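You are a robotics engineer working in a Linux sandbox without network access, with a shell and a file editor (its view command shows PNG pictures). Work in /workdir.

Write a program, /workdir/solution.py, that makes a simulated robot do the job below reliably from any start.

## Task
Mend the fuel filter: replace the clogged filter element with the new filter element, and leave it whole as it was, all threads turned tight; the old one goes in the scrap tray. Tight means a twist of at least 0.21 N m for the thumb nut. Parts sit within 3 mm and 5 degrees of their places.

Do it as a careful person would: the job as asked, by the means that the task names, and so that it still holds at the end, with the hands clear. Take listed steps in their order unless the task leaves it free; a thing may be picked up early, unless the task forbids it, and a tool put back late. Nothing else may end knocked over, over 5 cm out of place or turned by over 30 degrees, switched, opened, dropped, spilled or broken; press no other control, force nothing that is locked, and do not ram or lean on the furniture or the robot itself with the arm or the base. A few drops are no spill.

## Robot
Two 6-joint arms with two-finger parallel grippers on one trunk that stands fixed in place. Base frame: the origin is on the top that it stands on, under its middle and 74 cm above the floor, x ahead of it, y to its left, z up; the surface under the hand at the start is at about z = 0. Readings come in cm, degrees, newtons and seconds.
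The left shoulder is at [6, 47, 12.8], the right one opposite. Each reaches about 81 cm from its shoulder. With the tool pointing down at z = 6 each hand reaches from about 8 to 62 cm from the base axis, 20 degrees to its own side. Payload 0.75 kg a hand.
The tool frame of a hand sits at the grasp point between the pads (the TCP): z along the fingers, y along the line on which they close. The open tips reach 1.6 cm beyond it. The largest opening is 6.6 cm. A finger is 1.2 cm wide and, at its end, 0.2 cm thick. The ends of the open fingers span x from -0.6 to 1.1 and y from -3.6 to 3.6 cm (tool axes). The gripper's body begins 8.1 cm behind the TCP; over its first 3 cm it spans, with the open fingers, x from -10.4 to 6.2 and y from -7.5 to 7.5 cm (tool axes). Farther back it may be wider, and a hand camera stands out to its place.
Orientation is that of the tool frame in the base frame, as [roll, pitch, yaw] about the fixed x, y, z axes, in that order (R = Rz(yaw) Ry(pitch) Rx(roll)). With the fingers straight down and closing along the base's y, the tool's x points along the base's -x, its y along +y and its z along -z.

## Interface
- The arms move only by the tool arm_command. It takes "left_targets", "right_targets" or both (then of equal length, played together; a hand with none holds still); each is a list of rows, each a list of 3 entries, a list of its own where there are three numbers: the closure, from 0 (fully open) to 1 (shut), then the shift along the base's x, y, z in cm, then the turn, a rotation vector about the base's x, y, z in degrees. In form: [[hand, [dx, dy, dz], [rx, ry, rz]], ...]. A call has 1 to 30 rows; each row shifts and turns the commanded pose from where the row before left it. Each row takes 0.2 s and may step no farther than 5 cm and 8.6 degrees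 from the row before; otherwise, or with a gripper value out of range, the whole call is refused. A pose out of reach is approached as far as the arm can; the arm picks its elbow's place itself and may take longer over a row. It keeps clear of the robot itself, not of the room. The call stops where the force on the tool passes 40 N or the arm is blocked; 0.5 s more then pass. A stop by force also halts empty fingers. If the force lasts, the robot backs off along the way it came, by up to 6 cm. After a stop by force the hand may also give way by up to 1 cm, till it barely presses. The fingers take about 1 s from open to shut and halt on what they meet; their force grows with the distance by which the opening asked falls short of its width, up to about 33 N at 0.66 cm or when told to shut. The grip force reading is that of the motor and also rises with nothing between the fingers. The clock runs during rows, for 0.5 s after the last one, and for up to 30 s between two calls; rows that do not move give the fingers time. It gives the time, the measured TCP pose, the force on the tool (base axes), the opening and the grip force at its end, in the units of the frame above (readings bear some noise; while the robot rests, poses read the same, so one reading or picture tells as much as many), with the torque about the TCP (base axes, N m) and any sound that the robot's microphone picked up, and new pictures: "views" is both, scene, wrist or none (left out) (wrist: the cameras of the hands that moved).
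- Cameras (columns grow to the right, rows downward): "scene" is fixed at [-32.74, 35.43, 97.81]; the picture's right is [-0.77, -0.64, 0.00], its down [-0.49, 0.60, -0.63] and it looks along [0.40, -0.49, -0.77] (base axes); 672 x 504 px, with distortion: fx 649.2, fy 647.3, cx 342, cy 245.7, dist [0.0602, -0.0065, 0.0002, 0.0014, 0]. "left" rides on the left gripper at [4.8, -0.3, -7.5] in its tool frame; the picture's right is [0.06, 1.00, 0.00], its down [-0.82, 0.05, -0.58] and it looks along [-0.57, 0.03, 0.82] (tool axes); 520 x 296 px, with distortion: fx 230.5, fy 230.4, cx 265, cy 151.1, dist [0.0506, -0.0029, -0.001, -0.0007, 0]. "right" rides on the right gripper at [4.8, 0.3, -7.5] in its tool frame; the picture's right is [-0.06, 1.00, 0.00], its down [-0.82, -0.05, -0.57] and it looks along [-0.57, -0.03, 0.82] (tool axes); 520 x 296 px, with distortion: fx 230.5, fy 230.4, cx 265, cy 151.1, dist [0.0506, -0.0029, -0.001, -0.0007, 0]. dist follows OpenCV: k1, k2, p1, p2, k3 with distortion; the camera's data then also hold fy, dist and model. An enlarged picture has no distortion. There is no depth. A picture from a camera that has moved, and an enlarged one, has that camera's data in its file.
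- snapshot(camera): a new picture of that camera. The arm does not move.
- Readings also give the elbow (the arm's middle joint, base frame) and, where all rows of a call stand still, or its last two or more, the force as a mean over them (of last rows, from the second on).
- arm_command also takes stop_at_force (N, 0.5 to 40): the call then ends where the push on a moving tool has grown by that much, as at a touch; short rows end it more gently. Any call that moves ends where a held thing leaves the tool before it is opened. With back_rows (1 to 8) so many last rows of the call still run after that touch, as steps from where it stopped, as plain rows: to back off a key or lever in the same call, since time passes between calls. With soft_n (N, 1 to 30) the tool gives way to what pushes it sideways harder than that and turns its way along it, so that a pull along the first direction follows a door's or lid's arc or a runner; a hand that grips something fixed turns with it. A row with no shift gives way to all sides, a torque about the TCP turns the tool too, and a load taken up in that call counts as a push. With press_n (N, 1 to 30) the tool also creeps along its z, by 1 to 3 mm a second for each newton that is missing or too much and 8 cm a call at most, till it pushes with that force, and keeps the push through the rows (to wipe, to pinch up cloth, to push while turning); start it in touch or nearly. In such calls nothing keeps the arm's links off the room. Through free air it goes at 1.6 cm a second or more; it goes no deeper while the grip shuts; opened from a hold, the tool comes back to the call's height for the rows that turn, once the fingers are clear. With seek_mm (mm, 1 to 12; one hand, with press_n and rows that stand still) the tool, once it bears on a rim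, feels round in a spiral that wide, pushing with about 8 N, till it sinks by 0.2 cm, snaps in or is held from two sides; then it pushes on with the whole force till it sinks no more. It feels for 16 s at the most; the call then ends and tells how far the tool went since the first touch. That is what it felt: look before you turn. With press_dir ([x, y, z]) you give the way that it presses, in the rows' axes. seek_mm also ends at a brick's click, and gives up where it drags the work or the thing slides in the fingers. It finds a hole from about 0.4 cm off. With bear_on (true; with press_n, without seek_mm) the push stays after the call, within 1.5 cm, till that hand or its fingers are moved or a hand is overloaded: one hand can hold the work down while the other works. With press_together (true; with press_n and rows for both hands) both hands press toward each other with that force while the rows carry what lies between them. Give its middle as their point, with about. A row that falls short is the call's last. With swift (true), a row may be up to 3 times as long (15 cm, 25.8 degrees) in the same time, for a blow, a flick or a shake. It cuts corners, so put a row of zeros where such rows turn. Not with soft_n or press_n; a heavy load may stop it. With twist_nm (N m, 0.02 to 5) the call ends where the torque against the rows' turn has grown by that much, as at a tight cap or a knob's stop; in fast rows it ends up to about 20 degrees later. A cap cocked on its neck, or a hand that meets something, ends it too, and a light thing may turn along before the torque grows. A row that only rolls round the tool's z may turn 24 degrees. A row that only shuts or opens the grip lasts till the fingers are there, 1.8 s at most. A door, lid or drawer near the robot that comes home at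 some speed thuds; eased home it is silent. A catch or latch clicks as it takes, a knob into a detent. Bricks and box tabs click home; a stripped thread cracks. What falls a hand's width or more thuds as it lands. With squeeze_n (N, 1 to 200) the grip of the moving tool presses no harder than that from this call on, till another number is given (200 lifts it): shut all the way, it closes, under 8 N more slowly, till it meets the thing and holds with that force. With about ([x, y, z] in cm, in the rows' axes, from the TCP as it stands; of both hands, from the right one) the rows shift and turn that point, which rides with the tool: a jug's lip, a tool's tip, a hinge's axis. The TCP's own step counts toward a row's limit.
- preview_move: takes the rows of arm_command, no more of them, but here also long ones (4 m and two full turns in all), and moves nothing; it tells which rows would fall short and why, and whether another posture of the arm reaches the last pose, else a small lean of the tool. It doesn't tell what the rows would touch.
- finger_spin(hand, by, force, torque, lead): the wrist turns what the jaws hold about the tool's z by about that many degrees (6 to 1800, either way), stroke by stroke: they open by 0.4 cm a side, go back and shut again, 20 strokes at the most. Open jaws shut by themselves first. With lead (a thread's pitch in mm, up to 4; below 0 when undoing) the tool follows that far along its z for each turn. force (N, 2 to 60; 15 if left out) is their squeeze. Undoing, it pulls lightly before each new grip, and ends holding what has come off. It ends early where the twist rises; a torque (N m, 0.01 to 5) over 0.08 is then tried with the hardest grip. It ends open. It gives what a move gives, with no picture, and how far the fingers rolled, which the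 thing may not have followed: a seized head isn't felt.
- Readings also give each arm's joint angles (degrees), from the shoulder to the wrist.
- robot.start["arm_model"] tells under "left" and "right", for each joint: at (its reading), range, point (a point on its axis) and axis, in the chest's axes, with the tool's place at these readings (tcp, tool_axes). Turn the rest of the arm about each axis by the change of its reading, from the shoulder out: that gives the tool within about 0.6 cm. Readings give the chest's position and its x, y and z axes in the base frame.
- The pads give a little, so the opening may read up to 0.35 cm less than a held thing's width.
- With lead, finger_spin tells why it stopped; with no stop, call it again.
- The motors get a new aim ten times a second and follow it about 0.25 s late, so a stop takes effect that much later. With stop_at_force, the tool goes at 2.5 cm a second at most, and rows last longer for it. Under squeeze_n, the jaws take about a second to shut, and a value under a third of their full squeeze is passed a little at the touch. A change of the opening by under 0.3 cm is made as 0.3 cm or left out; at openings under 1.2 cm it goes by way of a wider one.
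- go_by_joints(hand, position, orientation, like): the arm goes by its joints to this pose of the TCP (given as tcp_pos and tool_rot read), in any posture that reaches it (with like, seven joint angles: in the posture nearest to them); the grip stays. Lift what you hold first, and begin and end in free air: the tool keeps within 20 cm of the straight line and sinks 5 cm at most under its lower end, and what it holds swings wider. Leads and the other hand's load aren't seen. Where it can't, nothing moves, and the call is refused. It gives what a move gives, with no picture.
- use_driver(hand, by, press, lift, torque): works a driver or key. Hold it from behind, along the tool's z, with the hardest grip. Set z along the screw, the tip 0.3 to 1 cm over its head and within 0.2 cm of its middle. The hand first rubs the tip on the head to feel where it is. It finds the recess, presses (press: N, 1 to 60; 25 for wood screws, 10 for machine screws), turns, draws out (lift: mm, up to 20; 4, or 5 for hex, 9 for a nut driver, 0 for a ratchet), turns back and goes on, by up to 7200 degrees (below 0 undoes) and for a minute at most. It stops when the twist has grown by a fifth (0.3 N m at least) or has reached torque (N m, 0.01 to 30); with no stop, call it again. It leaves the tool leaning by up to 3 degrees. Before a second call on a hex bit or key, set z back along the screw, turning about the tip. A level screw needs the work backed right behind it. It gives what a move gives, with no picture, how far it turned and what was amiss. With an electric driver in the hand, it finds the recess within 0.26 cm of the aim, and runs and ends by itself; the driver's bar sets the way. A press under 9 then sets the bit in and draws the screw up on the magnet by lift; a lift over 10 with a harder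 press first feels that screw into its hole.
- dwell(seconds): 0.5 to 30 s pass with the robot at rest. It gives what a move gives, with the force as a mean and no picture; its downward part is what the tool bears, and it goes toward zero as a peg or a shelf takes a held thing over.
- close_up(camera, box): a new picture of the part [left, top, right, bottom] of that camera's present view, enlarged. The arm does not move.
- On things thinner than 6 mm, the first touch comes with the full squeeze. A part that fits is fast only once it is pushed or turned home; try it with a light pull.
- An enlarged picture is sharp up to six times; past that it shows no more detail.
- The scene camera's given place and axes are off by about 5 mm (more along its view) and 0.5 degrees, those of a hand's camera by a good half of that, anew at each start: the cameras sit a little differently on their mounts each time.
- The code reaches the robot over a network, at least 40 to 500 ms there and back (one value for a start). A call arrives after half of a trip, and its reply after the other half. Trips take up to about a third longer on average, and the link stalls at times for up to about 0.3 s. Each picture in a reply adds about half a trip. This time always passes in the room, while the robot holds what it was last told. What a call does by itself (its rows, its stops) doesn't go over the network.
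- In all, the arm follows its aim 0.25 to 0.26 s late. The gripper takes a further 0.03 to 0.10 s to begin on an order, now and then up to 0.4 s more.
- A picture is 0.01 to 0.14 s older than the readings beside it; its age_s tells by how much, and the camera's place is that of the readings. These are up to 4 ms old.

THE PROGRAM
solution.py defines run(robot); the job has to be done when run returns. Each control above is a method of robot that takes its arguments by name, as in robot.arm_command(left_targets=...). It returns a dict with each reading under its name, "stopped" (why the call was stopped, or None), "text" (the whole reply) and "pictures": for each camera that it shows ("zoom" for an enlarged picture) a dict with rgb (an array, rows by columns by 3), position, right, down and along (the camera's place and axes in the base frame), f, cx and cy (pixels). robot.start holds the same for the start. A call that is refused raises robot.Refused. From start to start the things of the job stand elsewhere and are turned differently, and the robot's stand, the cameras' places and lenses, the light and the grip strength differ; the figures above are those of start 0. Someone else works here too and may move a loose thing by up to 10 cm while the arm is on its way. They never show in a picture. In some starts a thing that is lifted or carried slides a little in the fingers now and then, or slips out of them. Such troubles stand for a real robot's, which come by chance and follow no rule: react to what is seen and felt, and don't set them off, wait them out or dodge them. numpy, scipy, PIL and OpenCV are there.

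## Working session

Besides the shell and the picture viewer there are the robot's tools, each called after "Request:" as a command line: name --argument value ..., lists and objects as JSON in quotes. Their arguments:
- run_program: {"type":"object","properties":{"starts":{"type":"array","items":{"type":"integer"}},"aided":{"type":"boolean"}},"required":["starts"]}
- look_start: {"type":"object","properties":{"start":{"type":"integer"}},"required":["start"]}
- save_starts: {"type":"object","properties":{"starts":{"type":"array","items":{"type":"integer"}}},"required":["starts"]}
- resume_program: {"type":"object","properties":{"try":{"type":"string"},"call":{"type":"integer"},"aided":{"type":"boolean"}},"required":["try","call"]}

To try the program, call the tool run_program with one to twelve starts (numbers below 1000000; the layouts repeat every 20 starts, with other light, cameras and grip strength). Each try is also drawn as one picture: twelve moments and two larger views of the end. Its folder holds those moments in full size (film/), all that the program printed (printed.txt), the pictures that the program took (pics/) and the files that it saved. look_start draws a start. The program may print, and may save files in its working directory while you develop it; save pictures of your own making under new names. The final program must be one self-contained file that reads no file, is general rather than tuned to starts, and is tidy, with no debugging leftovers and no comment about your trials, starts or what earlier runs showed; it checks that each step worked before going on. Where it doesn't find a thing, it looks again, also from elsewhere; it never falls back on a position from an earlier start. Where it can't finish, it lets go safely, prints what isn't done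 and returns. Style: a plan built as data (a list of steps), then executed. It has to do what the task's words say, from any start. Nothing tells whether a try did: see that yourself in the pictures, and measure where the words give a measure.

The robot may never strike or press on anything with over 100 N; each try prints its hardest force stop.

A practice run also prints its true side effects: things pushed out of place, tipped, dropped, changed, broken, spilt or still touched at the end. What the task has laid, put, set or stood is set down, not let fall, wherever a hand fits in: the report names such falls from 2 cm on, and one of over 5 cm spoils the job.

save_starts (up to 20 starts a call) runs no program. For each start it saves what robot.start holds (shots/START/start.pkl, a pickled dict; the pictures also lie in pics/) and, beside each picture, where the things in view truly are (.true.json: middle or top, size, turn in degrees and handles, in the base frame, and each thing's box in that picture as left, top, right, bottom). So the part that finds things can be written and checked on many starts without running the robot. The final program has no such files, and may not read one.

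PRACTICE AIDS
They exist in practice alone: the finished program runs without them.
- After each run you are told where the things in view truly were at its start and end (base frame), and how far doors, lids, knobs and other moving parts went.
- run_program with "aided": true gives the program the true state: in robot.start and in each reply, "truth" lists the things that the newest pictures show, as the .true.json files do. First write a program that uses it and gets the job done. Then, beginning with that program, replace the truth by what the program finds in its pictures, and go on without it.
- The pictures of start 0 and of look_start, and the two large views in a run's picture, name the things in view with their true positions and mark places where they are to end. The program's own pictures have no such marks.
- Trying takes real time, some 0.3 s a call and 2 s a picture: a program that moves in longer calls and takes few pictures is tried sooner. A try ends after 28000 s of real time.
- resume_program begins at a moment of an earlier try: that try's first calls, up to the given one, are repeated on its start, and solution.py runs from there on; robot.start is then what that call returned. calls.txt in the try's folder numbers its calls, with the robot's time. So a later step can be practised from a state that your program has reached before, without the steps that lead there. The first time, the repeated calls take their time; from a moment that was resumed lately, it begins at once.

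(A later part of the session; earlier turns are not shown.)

View /workdir/pics/m.png

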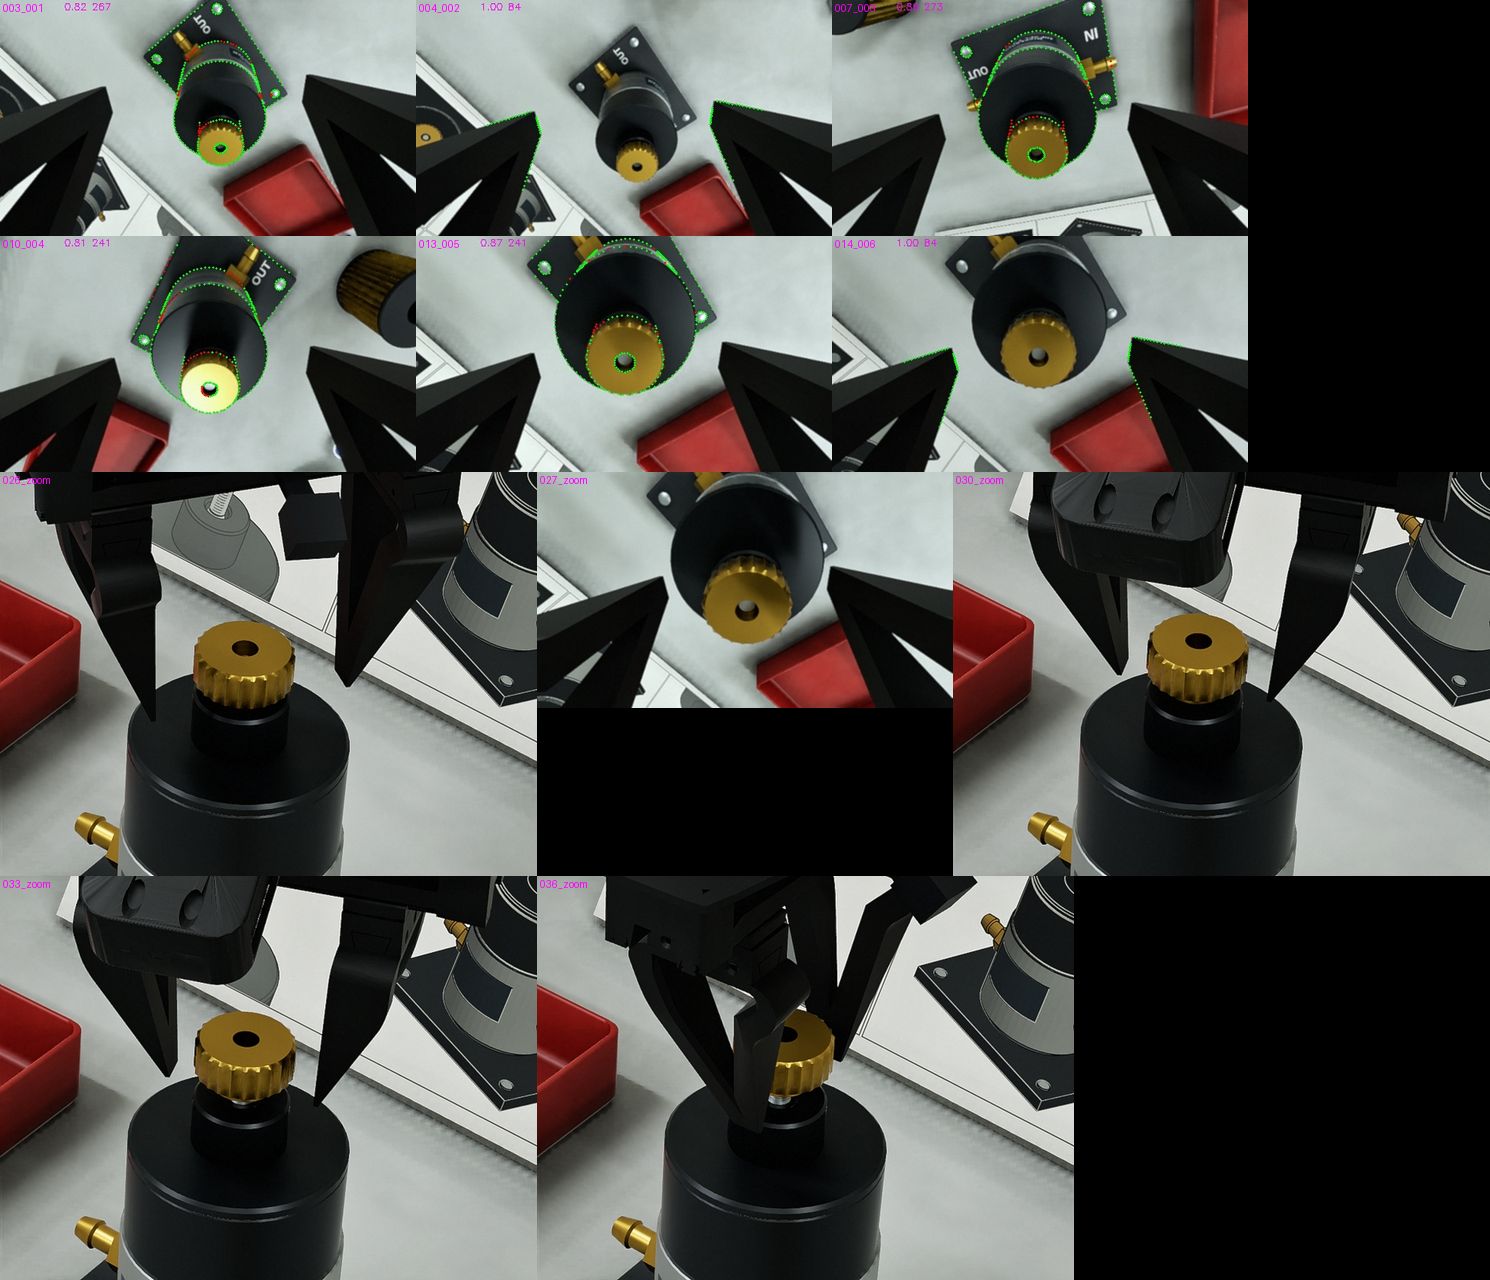

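```bash
cd /workdir && cat build.sh && wc -l src/*.py dev/*.py && cat src/10_head.py src/20_shapes.py
```

```text
cd /workdir; cat src/*.py dev/dbg.py "$@" > solution.py; python3 -m py_compile solution.py
   93 src/10_head.py
  143 src/20_shapes.py
  153 src/30_vision.py
  153 src/40_arm.py
   99 src/45_eyes.py
   51 dev/cal.py
   31 dev/dbg.py
   11 dev/err.py
   19 dev/exp1.py
   80 dev/geo.py
   44 dev/lib0.py
   12 dev/plot.py
    9 dev/t1.py
   82 dev/trk.py
  980 total
"""Replace the element of a fuel filter: nut off, cover off, elements swapped, cover on, nut tight.

Lengths are in cm and angles in degrees. Poses are 4 x 4 matrices in the base frame.
"""
from collections import namedtuple

import cv2
import numpy as np
from numpy.linalg import inv, norm
from scipy.optimize import least_squares
from scipy.spatial.transform import Rotation


class Trouble(Exception):
    """A step did not work out, but may be tried again."""


# ---------------------------------------------------------------- geometry

def unit(v):
    return v / (norm(v, axis=-1, keepdims=True) + 1e-12)


def frame(rotation=None, place=(0, 0, 0)):
    pose = np.eye(4)
    pose[:3, 3] = place
    if rotation is not None:
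        pose[:3, :3] = rotation
    return pose


def shift(x=0.0, y=0.0, z=0.0):
    return frame(place=(x, y, z))


def turn(x=0.0, y=0.0, z=0.0):
    return frame(cv2.Rodrigues(np.radians(np.array([x, y, z], float)))[0])


def from_vector(v):
    """The pose with this shift and rotation vector."""
    return shift(*v[:3]) @ turn(*v[3:])


def to_vector(pose):
    return np.r_[pose[:3, 3], Rotation.from_matrix(pose[:3, :3]).as_rotvec(degrees=True)]


def change(a, b):
    """The shift and the turn, both in base axes, that lead from pose a to pose b."""
    return to_vector(frame(b[:3, :3] @ a[:3, :3].T, b[:3, 3] - a[:3, 3]))


def changed(pose, v):
    return frame(turn(*v[3:])[:3, :3] @ pose[:3, :3], pose[:3, 3] + v[:3])


def apply(pose, points):
    return np.asarray(points, float) @ pose[:3, :3].T + pose[:3, 3]


def axes_frame(axes, place):
    u, _, vt = np.linalg.svd(np.array(axes, float).T)
    return frame(u @ vt, place)


def bearing(v):
    return np.degrees(np.arctan2(v[1], v[0]))


def heading(angle):
    return np.array([np.cos(np.radians(angle)), np.sin(np.radians(angle)), 0.0])


def wrap(angle):
    return (angle + 180) % 360 - 180


def lean(pose):
    """The angle between the pose's z and the upright."""
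    return np.degrees(np.arccos(np.clip(pose[2, 2], -1, 1)))


def swing(a, b):
    """The least rotation that takes direction a to direction b."""
    return frame(Rotation.align_vectors([b], [a])[0].as_matrix())


def hand_pose(place, yaw, tilt=0.0):
    """Fingers down, the camera looking toward yaw, the tips raised that way by tilt."""
    return shift(*place) @ turn(z=yaw) @ turn(y=180 - tilt)


# ---------------------------------------------------------------- shapes

# What an edge looks like, going from inside a shape to outside it.
DARK, BRASS, BRIGHT, EITHER = range(4)
# An edge point is a row: place (3), tangent (3), outward direction (3), tone.


class Lathe:
    """A turned shape. Its profile runs from the top's middle outward and down.

    Each corner is (radius, height, tone of the outline from there on, tone of the ring there).
    """

    def __init__(self, *corners):
        self.corners = np.array([corner[:2] for corner in corners], float)
        self.outlines = [corner[2] for corner in corners]
        self.rings = [corner[3] if len(corner) > 3 else None for corner in corners]
        self.sides = np.diff(self.corners, axis=0)
        self.normals = unit(np.c_[-self.sides[:, 1], self.sides[:, 0]])
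        self.radius, self.height = self.corners.max(0)

    @staticmethod
    def spun(profile, angles):
        """(radial, axial) pairs as vectors at these angles round the axis."""
        profile = np.broadcast_to(profile, (len(angles), 2))
        return np.c_[profile[:, 0] * np.cos(angles), profile[:, 0] * np.sin(angles), profile[:, 1]]

    def edges(self, eye):
        rows = []
        for k in range(1, len(self.sides)):
            count = max(20, int(38 * np.sqrt(self.corners[k, 0])))
            angles = (np.arange(count) + 0.5) * 2 * np.pi / count
            points = self.spun(self.corners[k], angles)
            before, after = (((eye - points) * self.spun(n, angles)).sum(1) > 0 for n in self.normals[k - 1:k + 1])
            if self.rings[k] is not None:
                tone, shown = self.rings[k], before | after
                outward = -unit(np.where(after[:, None], self.sides[k], self.sides[k - 1]))
            elif self.outlines[k] is not None and self.normals[k - 1] @ self.sides[k] < 0:
                tone, shown, outward = self.outlines[k], before != after, self.normals[k - 1] + self.normals[k]
            else:
                continue
            tangents = self.spun((1, 0), angles + np.pi / 2)
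            rows.append(np.c_[points, tangents, self.spun(outward, angles), np.full(count, tone)][shown])
        for corner, side, normal, tone in zip(self.corners, self.sides, self.normals, self.outlines):
            if tone is None or normal[0] < 0.3 or norm(side) < 0.25:
                continue
            graze = (corner[0] - normal[1] * (eye[2] - corner[1]) / normal[0]) / (norm(eye[:2]) + 1e-6)
            if abs(graze) < 0.97:
                count = max(1, int(norm(side) / 0.35))
                along = corner + np.outer((np.arange(count) + 0.5) / count, side)
                for sign in (1, -1):
                    angles = np.full(count, np.arctan2(eye[1], eye[0]) + sign * np.arccos(graze))
                    rows.append(np.c_[self.spun(along, angles), self.spun(unit(side), angles),
                                      self.spun(normal, angles), np.full(count, tone)])
        return np.vstack(rows)

    def hides(self, eye, points):
        length = norm(eye - points, axis=1)
        (x, y, z), (dx, dy, dz) = points.T, unit(eye - points).T
        hidden = np.zeros(len(points), bool)
        for (r0, z0), (r1, z1) in zip(self.corners[:-1], self.corners[1:]):
            if z0 == z1:
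                t = (z0 - z) / (dz + 1e-12)
                radius = np.hypot(x + t * dx, y + t * dy)
                hidden |= (t > 0.06) & (t < length) & (radius >= min(r0, r1)) & (radius <= max(r0, r1))
                continue
            slope = (r1 - r0) / (z1 - z0)
            radius = r0 + slope * (z - z0)
            a = dx * dx + dy * dy - (slope * dz) ** 2 + 1e-12
            b = x * dx + y * dy - radius * slope * dz
            square = b * b - a * (x * x + y * y - radius * radius)
            for sign in (1, -1):
                t = (-b + sign * np.sqrt(np.maximum(square, 0))) / a
                within = (z + t * dz >= min(z0, z1)) & (z + t * dz <= max(z0, z1))
                hidden |= (square > 1e-6) & (t > 0.06) & (t < length) & within
        return hidden


class Flat:
    """A shape given by fixed edges, which hides nothing."""

    def __init__(self, edges):
        self.rows = np.vstack(edges)

    def edges(self, eye):
        return self.rows

    def hides(self, eye, points):
        return np.zeros(len(points), bool)


def straight_edge(a, b, outward, tone, count):
    a, b = np.array(a, float), np.array(b, float)
    points = a + np.outer(np.linspace(0.08, 0.92, count), b - a)
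    return np.c_[points, np.tile(np.r_[unit(b - a), outward, tone], (count, 1))]


class Plate(Flat):
    """The filter's black foot with its four bright bolts."""

    HALF = np.array([6.53, 5.03])

    def __init__(self):
        angles = np.arange(12) * np.pi / 6
        outward, tangents = Lathe.spun((1, 0), angles), Lathe.spun((1, 0), angles + np.pi / 2)
        super().__init__([np.c_[(5.45 * a, 3.95 * b, 0.82) + 0.447 * outward, tangents, outward, np.full(12, BRIGHT)]
                          for a in (1, -1) for b in (1, -1)])

    def edges(self, eye):
        rows = [self.rows]
        for outward in np.array([[1, 0], [0, 1], [-1, 0], [0, -1]]):
            middle, half = outward * self.HALF, outward[::-1] * self.HALF
            z = 0.0 if (eye[:2] - middle) @ outward > 0 else 0.62
            rows.append(straight_edge([*(middle - half), z], [*(middle + half), z], [*outward, 0], DARK, 20))
        return np.vstack(rows)


def finger_edges(width):
    """The outline of both fingertips in the tool frame, as the hand's camera sees it."""
    lines = [((0.6, 0.0, 1.577), (-0.205, 0.0, 1.568), (0, -1, 1)),
             ((-0.205, 0.0, 1.568), (-1.147, 0.265, -0.944), (-1, -1, 0)),
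             ((0.808, 0.018, 1.576), (1.219, 0.916, -0.443), (1, 0, 1))]
    gap = np.array([0, width / 2, 0])
    return Flat([straight_edge((a + gap) * side, (b + gap) * side, outward * side, DARK, 14)
                 for a, b, outward in lines for side in np.array([[1, 1, 1], [1, -1, 1]])])


# One finger's bulk in the tool frame, y counted from its pad.
FINGER = np.array([(x * half, y, z) for half, thick, z in ((0.7, 0.25, 1.7), (1.4, 1.2, -1.0), (1.9, 3.2, -4.0))
                   for x in (1, -1) for y in (-0.05, thick)])

NUT = Lathe((0.425, 0, None), (0.425, 1.8, None, BRASS), (1.526, 1.8, BRASS), (1.606, 1.72, BRASS),
            (1.606, 0.58, BRASS), (0.9, 0.58, BRASS), (0.9, 0, BRASS), (0.425, 0, None))
COVER = Lathe((0.6, 3.6, None), (0.6, 5.8, None), (1.5, 5.8, DARK), (1.6, 5.7, DARK), (1.6, 4.02, None),
              (3.55, 4.02, DARK), (3.7, 3.87, DARK), (3.7, 0, DARK), (3.4, 0, None), (3.4, 3.6, None),
              (0.6, 3.6, None))
ELEMENT = Lathe((0.9, 0, None), (0.9, 8.2, None, BRIGHT), (2.62, 8.2, DARK), (2.7, 8.12, DARK), (2.7, 7.9, DARK),
                (2.6, 7.9, BRASS), (2.6, 0.3, None), (2.7, 0.3, DARK), (2.7, 0, DARK), (0.9, 0, None))
BOWL = Lathe((0, 13.8, None), (0.4, 13.8, None), (0.4, 1.8, None), (3.2, 1.8, None), (3.2, 6.7, None),
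             (3.83, 6.7, EITHER), (3.83, 1.1, None, DARK), (3.84, 0.65, None), (0, 0.65, None))
PLATE = Plate()
```

```bash
cd /workdir && cat src/30_vision.py src/40_arm.py
```

```text
# ---------------------------------------------------------------- seeing

def given_pose(picture):
    return axes_frame([picture["right"], picture["down"], picture["along"]], picture["position"])


class View:
    """A picture, and the pose of the camera that took it."""

    def __init__(self, picture, pose):
        self.rgb, self.pose = picture["rgb"], pose
        self.size = np.array(self.rgb.shape[1::-1])
        self.focal = picture["f"]
        self.matrix = np.array([[picture["f"], 0, picture["cx"]],
                                [0, picture.get("fy", picture["f"]), picture["cy"]], [0, 0, 1]])
        self.distortion = np.array(picture.get("dist", np.zeros(5)), float)
        self.colour = cv2.GaussianBlur(self.rgb.astype(np.float32), (0, 0), 0.8)
        self.tones = np.dstack([self.colour.mean(2), self.colour[..., 0] - self.colour[..., 2]])
        self.blind = np.zeros(self.rgb.shape[:2], np.uint8)

    @property
    def eye(self):
        return self.pose[:3, 3]

    def depth(self, points):
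        return (np.asarray(points) - self.eye) @ self.pose[:3, 2]

    def pixels(self, points):
        local = (np.asarray(points) - self.eye) @ self.pose[:3, :3]
        x, y = (local[..., k] / np.maximum(local[..., 2], 0.5) for k in (0, 1))
        k1, k2, p1, p2, _ = self.distortion
        r2 = np.minimum(x * x + y * y, 4.0)
        gain = 1 + k1 * r2 + k2 * r2 * r2
        bent = np.stack([x * gain + 2 * p1 * x * y + p2 * (r2 + 2 * x * x),
                         y * gain + p1 * (r2 + 2 * y * y) + 2 * p2 * x * y], -1)
        return bent * self.matrix.diagonal()[:2] + self.matrix[:2, 2]

    def on_level(self, pixels, z):
        """Where the rays through these pixels meet the height z."""
        flat = cv2.undistortPoints(np.array(pixels, float).reshape(-1, 1, 2), self.matrix, self.distortion)[:, 0]
        rays = np.c_[flat, np.ones(len(flat))] @ self.pose[:3, :3].T
        return self.eye + rays * ((z - self.eye[2]) / np.minimum(rays[:, 2], -1e-3))[:, None]

    def sample(self, image, pixels):
        pixels = np.asarray(pixels, np.float32)
        grid = pixels if pixels.ndim == 3 else pixels[None]
        values = cv2.remap(image, grid[..., 0], grid[..., 1], cv2.INTER_LINEAR, borderMode=cv2.BORDER_REPLICATE)
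        return values if pixels.ndim == 3 else values[0]

    def shows(self, pixels):
        inside = ((pixels > 3) & (pixels < self.size - 4)).all(-1)
        return inside & (self.sample(self.blind, pixels) == 0)

    def blank(self, points):
        """Disregard what lies behind the hull of these points."""
        hull = cv2.convexHull(np.clip(self.pixels(points), -1e4, 1e4).round().astype(np.int32))
        cv2.fillConvexPoly(self.blind, hull, 255)


def outline(view, model, pose, others=()):
    """The edge points of a model (shapes, each at its height) that nothing hides from the camera."""
    eye = apply(inv(pose), view.eye)
    rows = np.vstack([shape.edges(eye - (0, 0, z)) + np.r_[0, 0, z, np.zeros(7)] for shape, z in model])
    for shape, place in [(shape, pose @ shift(z=z)) for shape, z in model] + list(others):
        rows = rows[~shape.hides(apply(inv(place), view.eye), apply(inv(place) @ pose, rows[:, :3]))]
    return rows


def in_picture(view, rows, pose):
    """The pixels of edge points and their outward normals in the picture."""
    pixels, ahead, outside = (view.pixels(apply(pose, rows[:, :3] + 0.01 * step))
                              for step in (0, rows[:, 3:6], rows[:, 6:9]))
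    normals = unit(ahead - pixels)[:, ::-1] * (-1, 1)
    return pixels, normals * np.sign(((outside - pixels) * normals).sum(1))[:, None]


def contrast(slopes, tones):
    """How much the changes in brightness and in yellowness speak for an edge of each tone."""
    light, yellow = slopes[..., 0], slopes[..., 1]
    return np.select([tones == DARK, tones == BRIGHT, tones == BRASS], [light, -light, -yellow], abs(light))


def nearest_edges(view, pixels, normals, tones, reach):
    """For each point, how far along its normal the best edge lies, and how clear that is (0 to 1)."""
    steps = np.arange(-reach - 2, reach + 2.01, 0.5)
    line = pixels[:, None] + steps[None, :, None] * normals[:, None]
    across = (normals[:, ::-1] * (-1, 1))[:, None]
    profile = sum(view.sample(view.tones, line + side * across) for side in (-1.5, 0, 1.5)) / 3
    rise, steps = contrast(profile[:, 4:] - profile[:, :-4], tones[:, None]), steps[3:-3]
    level = np.where(tones[:, None] == BRASS, 30, (profile[:, 5:-1, 0] + profile[:, 1:-5, 0]) / 6 + 8)
    before, middle, after = rise[:, :-2], rise[:, 1:-1], rise[:, 2:]
    clear = np.where((middle >= before) & (middle > after), np.clip(middle / level, 0, 1), 0)
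    best = np.arange(len(pixels)), np.argmax(clear * np.exp(-0.5 * (steps / reach) ** 2), 1)
    bend = np.minimum(before[best] - 2 * middle[best] + after[best], -1e-6)
    return steps[best[1]] + 0.25 * np.clip((before[best] - after[best]) / bend, -2, 2), clear[best]


def best_slide(view, rows, pose, span):
    """The slide across the picture, of up to span pixels, that lays an outline best on its edges."""
    stride = max(1.0, span / 22)
    pixels, normals = in_picture(view, rows[::2], pose)
    smooth = cv2.GaussianBlur(view.tones, (0, 0), max(1.0, stride))
    grid = np.arange(-span, span + 0.01, stride)
    slides = np.stack(np.meshgrid(grid, grid), -1).reshape(-1, 2)
    spots = pixels[None] + slides[:, None]
    slopes = view.sample(smooth, spots + stride * normals) - view.sample(smooth, spots - stride * normals)
    votes = np.clip(contrast(slopes, rows[None, ::2, 9]), -10, 25) * view.shows(spots)
    return slides[np.argmax(votes.sum(1) * (1 - 0.15 * (norm(slides, axis=1) / span) ** 2))]


Fit = namedtuple("Fit", "pose weight support count")


def fit(view, model, pose, freedom, pivot=0.0, search=0.0, reach=0.4, others=()):
    """Lay a model's outline on the picture's edges.

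    freedom is how far the pose may be off along and about its own axes, round the point at height pivot.
    search and reach (cm) bound the first slide of the whole outline and each point's look for its edge.
    support is the share of the points in view that end on an edge.
    """
    start = pose = pose @ shift(z=pivot)
    model = [(shape, z - pivot) for shape, z in model]
    scale = view.focal / max(view.depth(pose[:3, 3]), 4.0)
    nothing = Fit(pose @ shift(z=-pivot), np.zeros((6, 6)), 0.0, 0)
    rows = outline(view, model, pose, others)
    if len(rows) < 12:
        return nothing
    if search:
        pose = shift(*view.pose[:3, :2] @ best_slide(view, rows, pose, search * scale) / scale) @ pose
    prior = np.diag(1 / np.array(freedom, float) ** 2)
    nudges = [from_vector(v) for v in np.eye(6) * 1e-3]
    for span in np.geomspace(max(reach * scale, 2.5), 2.0, 6):
        rows = outline(view, model, pose, others)
        if len(rows) >= 12:
            rows = rows[view.shows(view.pixels(apply(pose, rows[:, :3])))]
        if len(rows) < 12:
            return nothing
        pixels, normals = in_picture(view, rows, pose)
        offsets, clear = nearest_edges(view, pixels, normals, rows[:, 9], span)
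        jacobian = np.stack([((view.pixels(apply(pose @ nudge, rows[:, :3])) - pixels) * normals).sum(1) * 1e3
                             for nudge in nudges], 1)
        step, spread = np.zeros(6), max(0.6, span / 4)
        for _ in range(5):
            misses = offsets - jacobian @ step
            weights = np.where(clear > 0.12, clear, 0) / (1 + (misses / spread) ** 2) / (2.5 * spread) ** 2
            weight = jacobian.T @ (weights[:, None] * jacobian)
            step = np.linalg.solve(weight + prior,
                                   jacobian.T @ (weights * offsets) - prior @ to_vector(inv(start) @ pose))
        pose = pose @ from_vector(step)
    good = (clear > 0.15) & (abs(misses) < max(1.0, 0.04 * scale))
    return Fit(pose @ shift(z=-pivot), weight, good.mean(), good.sum())


# ---------------------------------------------------------------- arms

JOINTS = [0, 1, 3, 4, 5, 6]
OPEN_WIDTH = 6.6
STILL = np.array([0.06, 0.12, 0.15, 0.12, 0.15, 0.2])


class Arm:
    """One arm, driven in true poses.

    Its joints read off by `offsets`, and friction keeps each `slack` behind its aim.
    Both are learnt while it works.
    """

    def __init__(self, link, side):
        self.link, self.side = link, side
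        start = link.reply
        model = start["arm_model"][side]
        chest = axes_frame(start["chest axes"], start["chest position"])
        self.zero = np.array(model["at"])[JOINTS]
        self.limits = np.array(model["range"])[JOINTS]
        self.points = apply(chest, model["point"])[JOINTS]
        self.axes = unit(np.array(model["axis"])[JOINTS] @ chest[:3, :3].T)
        self.home = chest @ axes_frame(model["tool_axes"], model["tcp"])
        self.shoulder = self.points[1]
        self.wrist = apply(inv(self.home), self.points[4])
        self.span = norm(self.points[2] - self.shoulder) + norm(self.points[4] - self.points[2])
        self.offsets = np.zeros(6)
        self.slack = np.array([0.25, 0.7, 0.6, 0.2, 0.15, 0.3])
        self.way, self.bias = np.zeros(6), np.zeros(6)
        self.mount = inv(self.reading()) @ given_pose(start["pictures"][side])
        self.aim = self.reading()
        self.closure = 0.0

    def value(self, name):
        return np.array(self.link.reply[f"{self.side}_{name}"])

    def reading(self):
        rotation = Rotation.from_euler("xyz", self.value("tool_rot"), degrees=True)
        return frame(rotation.as_matrix(), self.value("tcp_pos"))

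    def joints(self):
        """The joint readings, refined by the finer reading of the tool's place."""
        joints = self.value("joint angles")[JOINTS]
        pose, jacobian = self.chain(joints)
        weights = np.array([10, 10, 10, 1, 1, 1])
        rows = np.r_[jacobian * weights[:, None], np.eye(6)]
        errors = np.r_[change(pose, self.reading()) * weights, np.zeros(6)]
        return joints + np.linalg.lstsq(rows, errors, rcond=None)[0]

    def chain(self, joints):
        """The tool's pose and the arm's Jacobian at these joint angles."""
        pose, axes, points = np.eye(4), [], []
        for axis, point, angle in zip(self.axes, self.points, joints - self.zero):
            axes.append(pose[:3, :3] @ axis)
            points.append(apply(pose, point))
            rotation = cv2.Rodrigues(axis * np.radians(angle))[0]
            pose = pose @ frame(rotation, point - rotation @ point)
        pose = pose @ self.home
        levers = np.radians(np.cross(axes, pose[:3, 3] - np.array(points)))
        return pose, np.c_[levers, axes].T

    def pose(self):
        return self.chain(self.joints() + self.offsets)[0]

    def facing(self, place):
        return bearing(np.asarray(place)[:2] - self.shoulder[:2])

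    def solve(self, pose, near=None, spare=0.5):
        """The joint readings at a pose, elbow up; None unless it is in reach with cm to spare."""
        wrist = apply(pose, self.wrist)
        if norm(wrist - self.shoulder) > self.span - spare:
            return None
        if near is None:
            waist = wrap(self.facing(wrist) - self.facing(self.points[4])) * self.axes[0, 2]
            near = np.array([self.zero[0] + waist, 15, 70, 0, 80, 0])
            near[5] = to_vector(inv(self.chain(near)[0]) @ pose)[5] * np.sign(self.axes[5] @ self.home[:3, 2])
        joints = near
        for _ in range(25):
            reached, jacobian = self.chain(joints + self.offsets)
            error = change(reached, pose)
            if norm(error) < 0.01:
                inside = (joints > self.limits[:, 0] + 2) & (joints < self.limits[:, 1] - 2)
                return joints if inside.all() else None
            step = np.linalg.lstsq(jacobian, error, rcond=None)[0]
            joints = joints + step * min(1.0, 30 / abs(step).max())
        return None

    def play(self, aims, **options):
        """Command these poses, one a row. True if the arm went through all of them."""
        rows = []
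        for aim in aims:
            step = change(self.aim, aim)
            count = int(max(norm(step[:3]) / 4.9, norm(step[3:]) / 8.4)) + 1
            rows += [[self.closure, (step[:3] / count).tolist(), (step[3:] / count).tolist()]] * count
            self.aim = aim
        for first in range(0, len(rows), 30):
            targets = {f"{self.side}_targets": rows[first:first + 30]}
            if self.link.call("arm_command", **targets, **options)["stopped"]:
                self.aim = self.reading()
                return False
        return True

    def drive(self, track, learn=True, **options):
        """Go through these joint readings, each joint's aim leading it by its slack."""
        aims, last, used = [], self.joints(), np.zeros(6, bool)
        for joints in track:
            moving = abs(joints - last) > STILL
            self.way = np.where(moving, np.sign(joints - last), self.way)
            last, used = np.where(moving, joints, last), used | moving
            aims.append(self.chain(joints + self.bias + self.way * self.slack)[0])
        through = self.play(aims, **options)
        if through and learn:
            error = np.clip(self.joints() - track[-1], -0.5, 0.5)
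            self.slack = np.clip(self.slack - 0.3 * error * self.way * used, 0.05, 1.5)
            self.bias = np.clip(self.bias - 0.3 * error, -0.8, 0.8)
        return through

    def follow(self, poses, **options):
        track = []
        for pose in poses:
            track.append(self.solve(pose, track[-1] if track else self.joints()))
            if track[-1] is None:
                raise Trouble(f"the {self.side} arm cannot reach {pose[:3, 3].round(1)}")
        return self.drive(track, **options)

    def move(self, goal, pace=1.0, **options):
        """Go straight to goal, by pace cm a row. Returns how far from it the tool ends."""
        start = self.pose()
        step = change(start, goal)
        count = int(max(norm(step[:3]) / pace, norm(step[3:]) / 7)) + 1
        self.follow([changed(start, step * (k + 1) / count) for k in range(count)], **options)
        return change(goal, self.pose())

    def trim(self):
        """In free air, rock the joints ever less, so that they come to rest on their aim."""
        centre = self.joints() + self.bias
        pose, jacobian = self.chain(centre)
        way = np.sign(np.linalg.solve(jacobian, np.r_[0, 0, 0, heading(self.facing(pose[:3, 3]) + 45)]))
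        sizes = [1.0, 1.0, -1.0, -1.0, 0.8, 0.8, -0.65, -0.65, 0.5, 0.5, -0.4, -0.4, 0.2, 0.0]
        self.play([self.chain(centre + size * way * (1.6 * self.slack + 0.3))[0] for size in sizes])
        self.aim, self.way, self.bias = self.chain(self.joints())[0], np.zeros(6), np.zeros(6)

    def settle(self, goal, within=0.04):
        """Creep to a goal close by."""
        error = change(goal, self.pose())
        for _ in range(3):
            if norm(error[:3]) < within and norm(error[3:]) < 6 * within:
                break
            error = self.move(goal)
        return error
```

```bash
cd /workdir && cat src/45_eyes.py dev/dbg.py dev/exp1.py mont.py; ls runs; cat runs/013_start9/calls.txt | tail -30
```

```text
class Link:
    """The robot, with its newest readings."""

    def __init__(self, robot):
        self.robot, self.reply = robot, dict(robot.start)

    def call(self, name, **arguments):
        try:
            reply = getattr(self.robot, name)(**arguments)
        except self.robot.Refused as refusal:
            raise Trouble(f"{name} was refused: {refusal}") from refusal
        self.reply.update(reply)
        return reply


class Camera:
    """The scene camera, or the one on an arm."""

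    def __init__(self, link, arm=None):
        self.link, self.arm, self.name = link, arm, arm.side if arm else "scene"
        self.lens = link.robot.start["pictures"][self.name]

    def pose(self):
        return self.arm.pose() @ self.arm.mount if self.arm else given_pose(self.lens)

    def view(self, picture, fingers=False):
        view = View(picture, self.pose())
        if self.arm and not fingers:
            for side in (1, -1):
                view.blank(apply(self.arm.pose(), (FINGER + (0, self.arm.value("width") / 2, 0)) * (1, side, 1)))
        return view

    def look(self):
        return self.view(self.link.call("snapshot", camera=self.name)["pictures"][self.name])

    def look_at(self, points, fingers=False):
        """An enlarged picture that holds these points."""
        whole = View(self.lens, self.pose())
        pixels = np.clip(whole.pixels(points), 0, whole.size)
        half = whole.size / 2 * np.clip((np.ptp(pixels, axis=0) / whole.size).max(), 1 / 5, 1)
        middle = np.clip((pixels.min(0) + pixels.max(0)) / 2, half, whole.size - half)
        box = np.r_[middle - half, middle + half].round().astype(int).tolist()
        return self.view(self.link.call("close_up", camera=self.name, box=box)["pictures"]["zoom"], fingers)


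def around(pose, radius, low, high):
    """Points that enclose a cylinder about the pose's z."""
    angles = np.arange(12) * np.pi / 6
    return apply(pose, np.vstack([Lathe.spun((radius, z), angles) for z in (low, high)]))


Sighting = namedtuple("Sighting", "joints seen root")


class Calibration:
    """An arm's joint offsets, its camera's mount and the filter's place, from what that camera saw."""

    PIVOT = 10.0

    def __init__(self, arm, filter_pose):
        self.arm, self.filter = arm, filter_pose
        self.first_mount, self.first_filter, self.state = arm.mount, filter_pose, np.zeros(15)
        self.of_filter, self.of_fingers = [], []
        self.usual = [arm.solve(hand_pose(arm.shoulder * (1, 1, 0) + r * heading(arm.facing((20, 0))) + (0, 0, 14),
                                          arm.facing((20, 0)))) for r in (35, 50)]

    def sighting(self, view, found, pivot, floor):
        """floor: the doubt, in cm and degrees, that is left however sharp the picture is."""
        doubt = inv(found.weight + 1e-3 * np.eye(6)) + np.diag(np.repeat(floor, 3) ** 2)
        return Sighting(self.arm.joints(), inv(view.pose) @ found.pose @ shift(z=pivot),
                        np.linalg.cholesky(inv(doubt)).T)

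    def add_filter(self, view, found):
        self.of_filter.append(self.sighting(view, found, self.PIVOT, (0.02, 0.05)))
        self.solve()

    def add_fingers(self, view, found):
        self.of_fingers.append(self.sighting(view, found, 0.0, (0.02, 0.05)))
        self.solve()

    def unpack(self, state):
        place = shift(*state[12:14]) @ self.first_filter @ turn(z=state[14])
        return state[:6], self.first_mount @ from_vector(state[6:12]), place

    def misfit(self, state):
        offsets, mount, place = self.unpack(state)
        chain = self.arm.chain
        parts = [state / np.r_[4, 1, 1, 4, 1, 5, [0.25] * 3, [0.35] * 3, 1.5, 1.5, 10]]
        parts += [change(chain(joints)[0], chain(joints + offsets)[0])[:3] / 0.6 for joints in self.usual]
        parts += [s.root @ to_vector(inv(mount @ s.seen)) for s in self.of_fingers]
        parts += [s.root @ to_vector(inv(chain(s.joints + offsets)[0] @ mount @ s.seen) @ place @ shift(z=self.PIVOT))
                  for s in self.of_filter]
        return np.concatenate(parts)

    def solve(self):
        self.state = least_squares(self.misfit, self.state, loss="soft_l1", f_scale=3.0, max_nfev=20).x
        self.arm.offsets, self.arm.mount, self.filter = self.unpack(self.state)


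import time as _time, pickle as _pickle, os as _os
_LOG=open('log.txt','a'); np.set_printoptions(precision=2,suppress=True,linewidth=220)
_L={}
def log(*a): print(f"[{_L['link'].reply['clock']:.0f}s #{_L.get('n',0)}]" if 'link' in _L else '',*[round(float(x),2) if isinstance(x,(float,np.floating)) else x for x in a],file=_LOG,flush=True)
_call=Link.call
def _c(self,name,**k):
    _L['link']=self; _L['n']=_L.get('n',0)+1
    r=_call(self,name,**k)
    if r.get('stopped'): log('STOPPED',name,r['stopped'])
    for key in r:
        if 'sound' in key or 'heard' in key: log('SOUND',key,r[key])
    if name not in('arm_command','close_up','snapshot','dwell'): log(name,k,[l for l in r['text'].split('\n') if not l.startswith(('left','right','chest','clock'))])
    if name in('close_up','snapshot'): _L['pic']=_L['n']
    return r
Link.call=_c
_fit=fit
def fit(view,model,pose,freedom,pivot=0.0,search=0.0,reach=0.4,others=()):
    f=_fit(view,model,pose,freedom,pivot,search,reach,others)
    _os.makedirs('fits',exist_ok=True); _L['k']=_L.get('k',0)+1; name=f"fits/{_L.get('pic',0):03d}_{_L['k']:03d}"
    im=np.ascontiguousarray(view.rgb[...,::-1]); rows=outline(view,model,f.pose,others)
    if len(rows):
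        px,n=in_picture(view,rows,f.pose); off,cl=nearest_edges(view,px,n,rows[:,9],2.0); ok=view.shows(px)
        for p,o,c in zip(px[ok],off[ok],cl[ok]): cv2.circle(im,(int(round(p[0])),int(round(p[1]))),1,(0,255,0) if c>.15 and abs(o)<1.3 else (0,0,255),-1)
    cv2.putText(im,f'{f.support:.2f} {f.count}',(80,12),0,.4,(255,0,255)); cv2.imwrite(name+'.jpg',im)
    names={id(v):k for k,v in globals().items() if isinstance(v,(Lathe,Flat))}
    _pickle.dump(dict(pic=_L.get('pic',0),cam=view.pose,K=view.matrix,dist=view.distortion,blind=np.packbits(view.blind>0),model=[(names.get(id(s),'F'),z) for s,z in model],pose=pose,freedom=freedom,pivot=pivot,search=search,reach=reach,
        others=[(names.get(id(s)),p) for s,p in others],out=f.pose,support=f.support,truth=_L['link'].reply.get('truth') if 'link' in _L else None),open(name+'.pkl','wb'))
    return f
def truth(name):
    for t in _L['link'].reply.get('truth',[]):
        if t['name']==name: return t
def run(robot):
    L=Link(robot); A=Arm(L,'right'); cam=Camera(L,A); scene=Camera(L); _L['link']=L
    C=Calibration(A,shift(27.5,-15.3,0)@turn(z=-90)); y=A.facing(C.filter[:3,3])
    WHOLE=[(PLATE,0),(BOWL,0),(COVER,6.8),(NUT,12.6)]
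    def at(z,back=0,dy=0): return hand_pose(C.filter[:3,3]-back*heading(y+dy)+(0,0,z),y+dy)
    def rep(tag): log(tag,change(at(0),A.pose()),A.value('contact_force'),A.value('moment'),A.value('width'),A.value('grip_force'))
    for k,(z,back,dy) in enumerate(((24,7,0),(20,3,-70),(20,3,70),(18,0,0))):
        A.move(at(z,back,dy),2.5,learn=False); A.play([A.aim]*2)
        v=cam.look_at(around(C.filter,8 if k==0 else 6,0,15))
        f=fit(v,WHOLE,C.filter,[2,2,1,5,5,8] if k==0 else [.5,.5,.5,2,2,3],10,search=3 if k==0 else 1,reach=.8 if k==0 else .4); log('filter',f.support,f.count,change(C.filter,f.pose)); C.add_filter(v,f)
        if k in(0,3):
            v=cam.look_at(around(A.pose(),4.5,0,1.6),fingers=True); f=fit(v,[(finger_edges(A.value('width')),0)],A.pose(),[.3,.3,.3,.4,.4,.4],search=.5,reach=.3); log('fingers',f.support,f.count,to_vector(inv(A.pose())@f.pose)); C.add_fingers(v,f)
        log(C.state,C.filter[:3,3],abs(C.misfit(C.state)[21:]).max())
    A.trim(); A.move(at(17)); A.move(at(15.5),.4); A.move(at(14.6),.3); A.settle(at(14.6)); rep('at nut')
    scene.look_at(around(C.filter,5,10,17)); cam.look_at(around(C.filter,5,10,15))
    for k in range(3):
        r=L.call('finger_spin',hand='right',by=-1800,force=15,lead=-1.25); rep('spun'); log(r['text'] if k==0 else '', truth('thumb nut'))
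        scene.look_at(around(C.filter,5,10,17)); log(truth('thumb nut'))
        if A.value('width')<3.6: break
import sys
from PIL import Image, ImageDraw
def mont(files, out, cols=2, scale=1.0):
    ims=[Image.open(f).convert('RGB') for f in files]
    ims=[i.resize((int(i.width*scale),int(i.height*scale)),Image.LANCZOS) if scale!=1 else i for i in ims]
    rows=[ims[i:i+cols] for i in range(0,len(ims),cols)]
    W=max(sum(i.width for i in r) for r in rows); H=sum(max(i.height for i in r) for r in rows)
    M=Image.new('RGB',(W,H)); y=0; k=0; d=ImageDraw.Draw(M)
    for r in rows:
        x=0
        for i in r:
            M.paste(i,(x,y)); d.text((x+3,y+2),files[k].split('/')[-1][:-4],fill=(255,0,255)); x+=i.width; k+=1
        y+=max(i.height for i in r)
    M.save(out)
if __name__=='__main__':
    mont(sys.argv[3:],'/workdir/pics/m.png',int(sys.argv[1]),float(sys.argv[2]))
002_start1
003_start15
004_start0
005_start10
006_start9
007_start10
008_start10
009_start9
010_start9
011_start9
012_start9
013_start9
1 2.2 s arm_command
2 3.2 s arm_command
3 3.3 s close_up
4 3.8 s close_up
5 6.6 s arm_command
6 7.6 s arm_command
7 7.7 s close_up
8 12.8 s arm_command
9 13.8 s arm_command
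10 14.0 s close_up
11 17.1 s arm_command
12 18.1 s arm_command
13 18.2 s close_up
14 18.6 s close_up
15 22.2 s arm_command
16 23.0 s arm_command
17 24.4 s arm_command
18 25.9 s arm_command
19 26.7 s arm_command
20 27.5 s arm_command
21 28.4 s arm_command
22 28.5 s close_up
23 28.7 s close_up
24 101.8 s finger_spin
25 101.9 s close_up
26 171.1 s finger_spin
27 171.2 s close_up
28 249.0 s finger_spin
29 249.1 s close_up
```

```bash
cd /workdir && cat runs/013_start9/log.txt | cut -c1-600 | tail -30; ls runs/013_start9 runs/013_start9/pics; cat shots/9/pics/000_scene.true.json | head -60
```

```text
left_tool_rot: [-180.0, -1.2, 180.0]
left_contact_force: [0.2, 0.3, -0.5]
left_mean force: [-0.23, -0.17, 0.09]
left_moment: [0.0, 0.0, -0.01]
left_width: 6.6
left_grip_force: 0.2
left_joint angles: [0.2, -19.0, 0.0, 91.0, 0.0, 109.2, 0.2]
left_elbow: [1.9, 46.99, 43.1]
right_tcp_pos: [26.81, -15.2, 14.64]
right_tool_rot: [-179.6, 1.9, 23.1]
right_contact_force: [0.1, -0.6, -0.2]
right_mean force: [-0.06, 0.02, -0.14]
right_moment: [0.03, -0.05, -0.02]
right_width: 4.86
right_grip_force: 0.2
right_joint angles: [56.1, 6.7, 0.0, 97.4, 1.3, 77.2, -147.3]
right_elbow: [11.2, -39.21, 41.91]
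chest position: [0.0, -0.01, 12.79]
chest axes: [[1.0, 0.0, 0.0], [0.0, 1.0, 0.0], [0.0, 0.0, 1.0]]
fingers rolled: -870.0
strokes: 6 {'name': 'thumb nut', 'centre': [27.0, -15.0, 13.8], 'size': [3.2, 3.2, 1.8], 'yaw': 51.0, 'tilt': 0, 'foot_top_z': [12.9, 14.7]}
[102s #25] {'name': 'thumb nut', 'centre': [27.0, -15.0, 13.8], 'size': [3.2, 3.2, 1.8], 'yaw': 51.0, 'tilt': 0, 'foot_top_z': [12.9, 14.7]}
[171s #26] finger_spin {'hand': 'right', 'by': -1800, 'force': 15, 'lead': -1.25} ['fingers rolled: -720.0', 'strokes: 5']
[171s #26] spun [ -0.1   -0.02  14.66   0.35   2.21 144.87] [ 0.6 -1.1 -0.2] [-0.01 -0.03  0.03] 4.86 0.1
[171s #26]  {'name': 'thumb nut', 'centre': [27.0, -15.0, 14.0], 'size': [3.2, 3.2, 1.8], 'yaw': 35.0, 'tilt': 0, 'foot_top_z': [13.1, 14.9]}
[171s #27] {'name': 'thumb nut', 'centre': [27.0, -15.0, 14.0], 'size': [3.2, 3.2, 1.8], 'yaw': 35.0, 'tilt': 0, 'foot_top_z': [13.1, 14.9]}
[249s #28] finger_spin {'hand': 'right', 'by': -1800, 'force': 15, 'lead': -1.25} ['fingers rolled: -613.0', 'strokes: 6']
[249s #28] spun [-0.05 -0.01 14.71 -1.3   1.48 36.86] [-0.6 -0.1 -0.5] [ 0.   -0.06  0.02] 4.77 0.1
[249s #28]  {'name': 'thumb nut', 'centre': [27.0, -15.0, 14.3], 'size': [3.2, 3.2, 1.8], 'yaw': -35.0, 'tilt': 0, 'foot_top_z': [13.4, 15.2]}
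[249s #29] {'name': 'thumb nut', 'centre': [27.0, -15.0, 14.3], 'size': [3.2, 3.2, 1.8], 'yaw': -35.0, 'tilt': 0, 'foot_top_z': [13.4, 15.2]}
runs/013_start9:
calls.txt
film
film.png
fits
log.txt
pics
printed.txt
solution.py

runs/013_start9/pics:
000_left.json
000_left.png
000_right.json
000_right.png
000_scene.json
000_scene.png
003_zoom.json
003_zoom.png
004_zoom.json
004_zoom.png
008_zoom.json
008_zoom.png
012_zoom.json
012_zoom.png
016_zoom.json
016_zoom.png
017_zoom.json
017_zoom.png
026_zoom.json
026_zoom.png
027_zoom.json
027_zoom.png
030_zoom.json
030_zoom.png
033_zoom.json
033_zoom.png
036_zoom.json
036_zoom.png
{"time_s": 0.0, "things": [{"name": "new filter element", "centre": [16.3, -24.6, 4.1], "size": [5.4, 5.4, 8.2], "yaw": 92.0, "tilt": 0, "foot_top_z": [0.0, 8.2], "box": [395, 385, 445, 466]}, {"name": "filter cover", "centre": [27.0, -15.0, 9.7], "size": [7.4, 7.4, 5.8], "yaw": -90.0, "tilt": 0, "foot_top_z": [6.8, 12.6], "box": [380, 292, 437, 348]}, {"name": "thumb nut", "centre": [27.0, -15.0, 13.5], "size": [3.2, 3.2, 1.8], "yaw": -90.0, "tilt": 0, "foot_top_z": [12.6, 14.4], "box": [398, 279, 424, 301]}, {"name": "scrap", "top": [30.0, 6.0, 0.4], "size": [14.4, 12.4], "yaw": -90.0}, {"name": "leaflet", "centre": [53.7, -14.4, 13.3], "size": [42.0, 19.3, 26.5], "yaw": -93.0, "tilt": 0, "foot_top_z": [0.0, 26.5], "box": [364, 86, 685, 371]}, {"name": "valve pack", "centre": [29.4, 21.0, 1.1], "size": [7.0, 3.6, 2.2], "yaw": 180.0, "tilt": 0, "foot_top_z": [0.0, 2.2], "box": [221, 241, 265, 277]}, {"name": "ball bearing", "centre": [3.4, -11.0, 0.7], "size": [4.7, 4.7, 1.4], "yaw": -97.0, "tilt": 0, "foot_top_z": [0.0, 1.4], "box": [246, 432, 285, 470]}]}
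```

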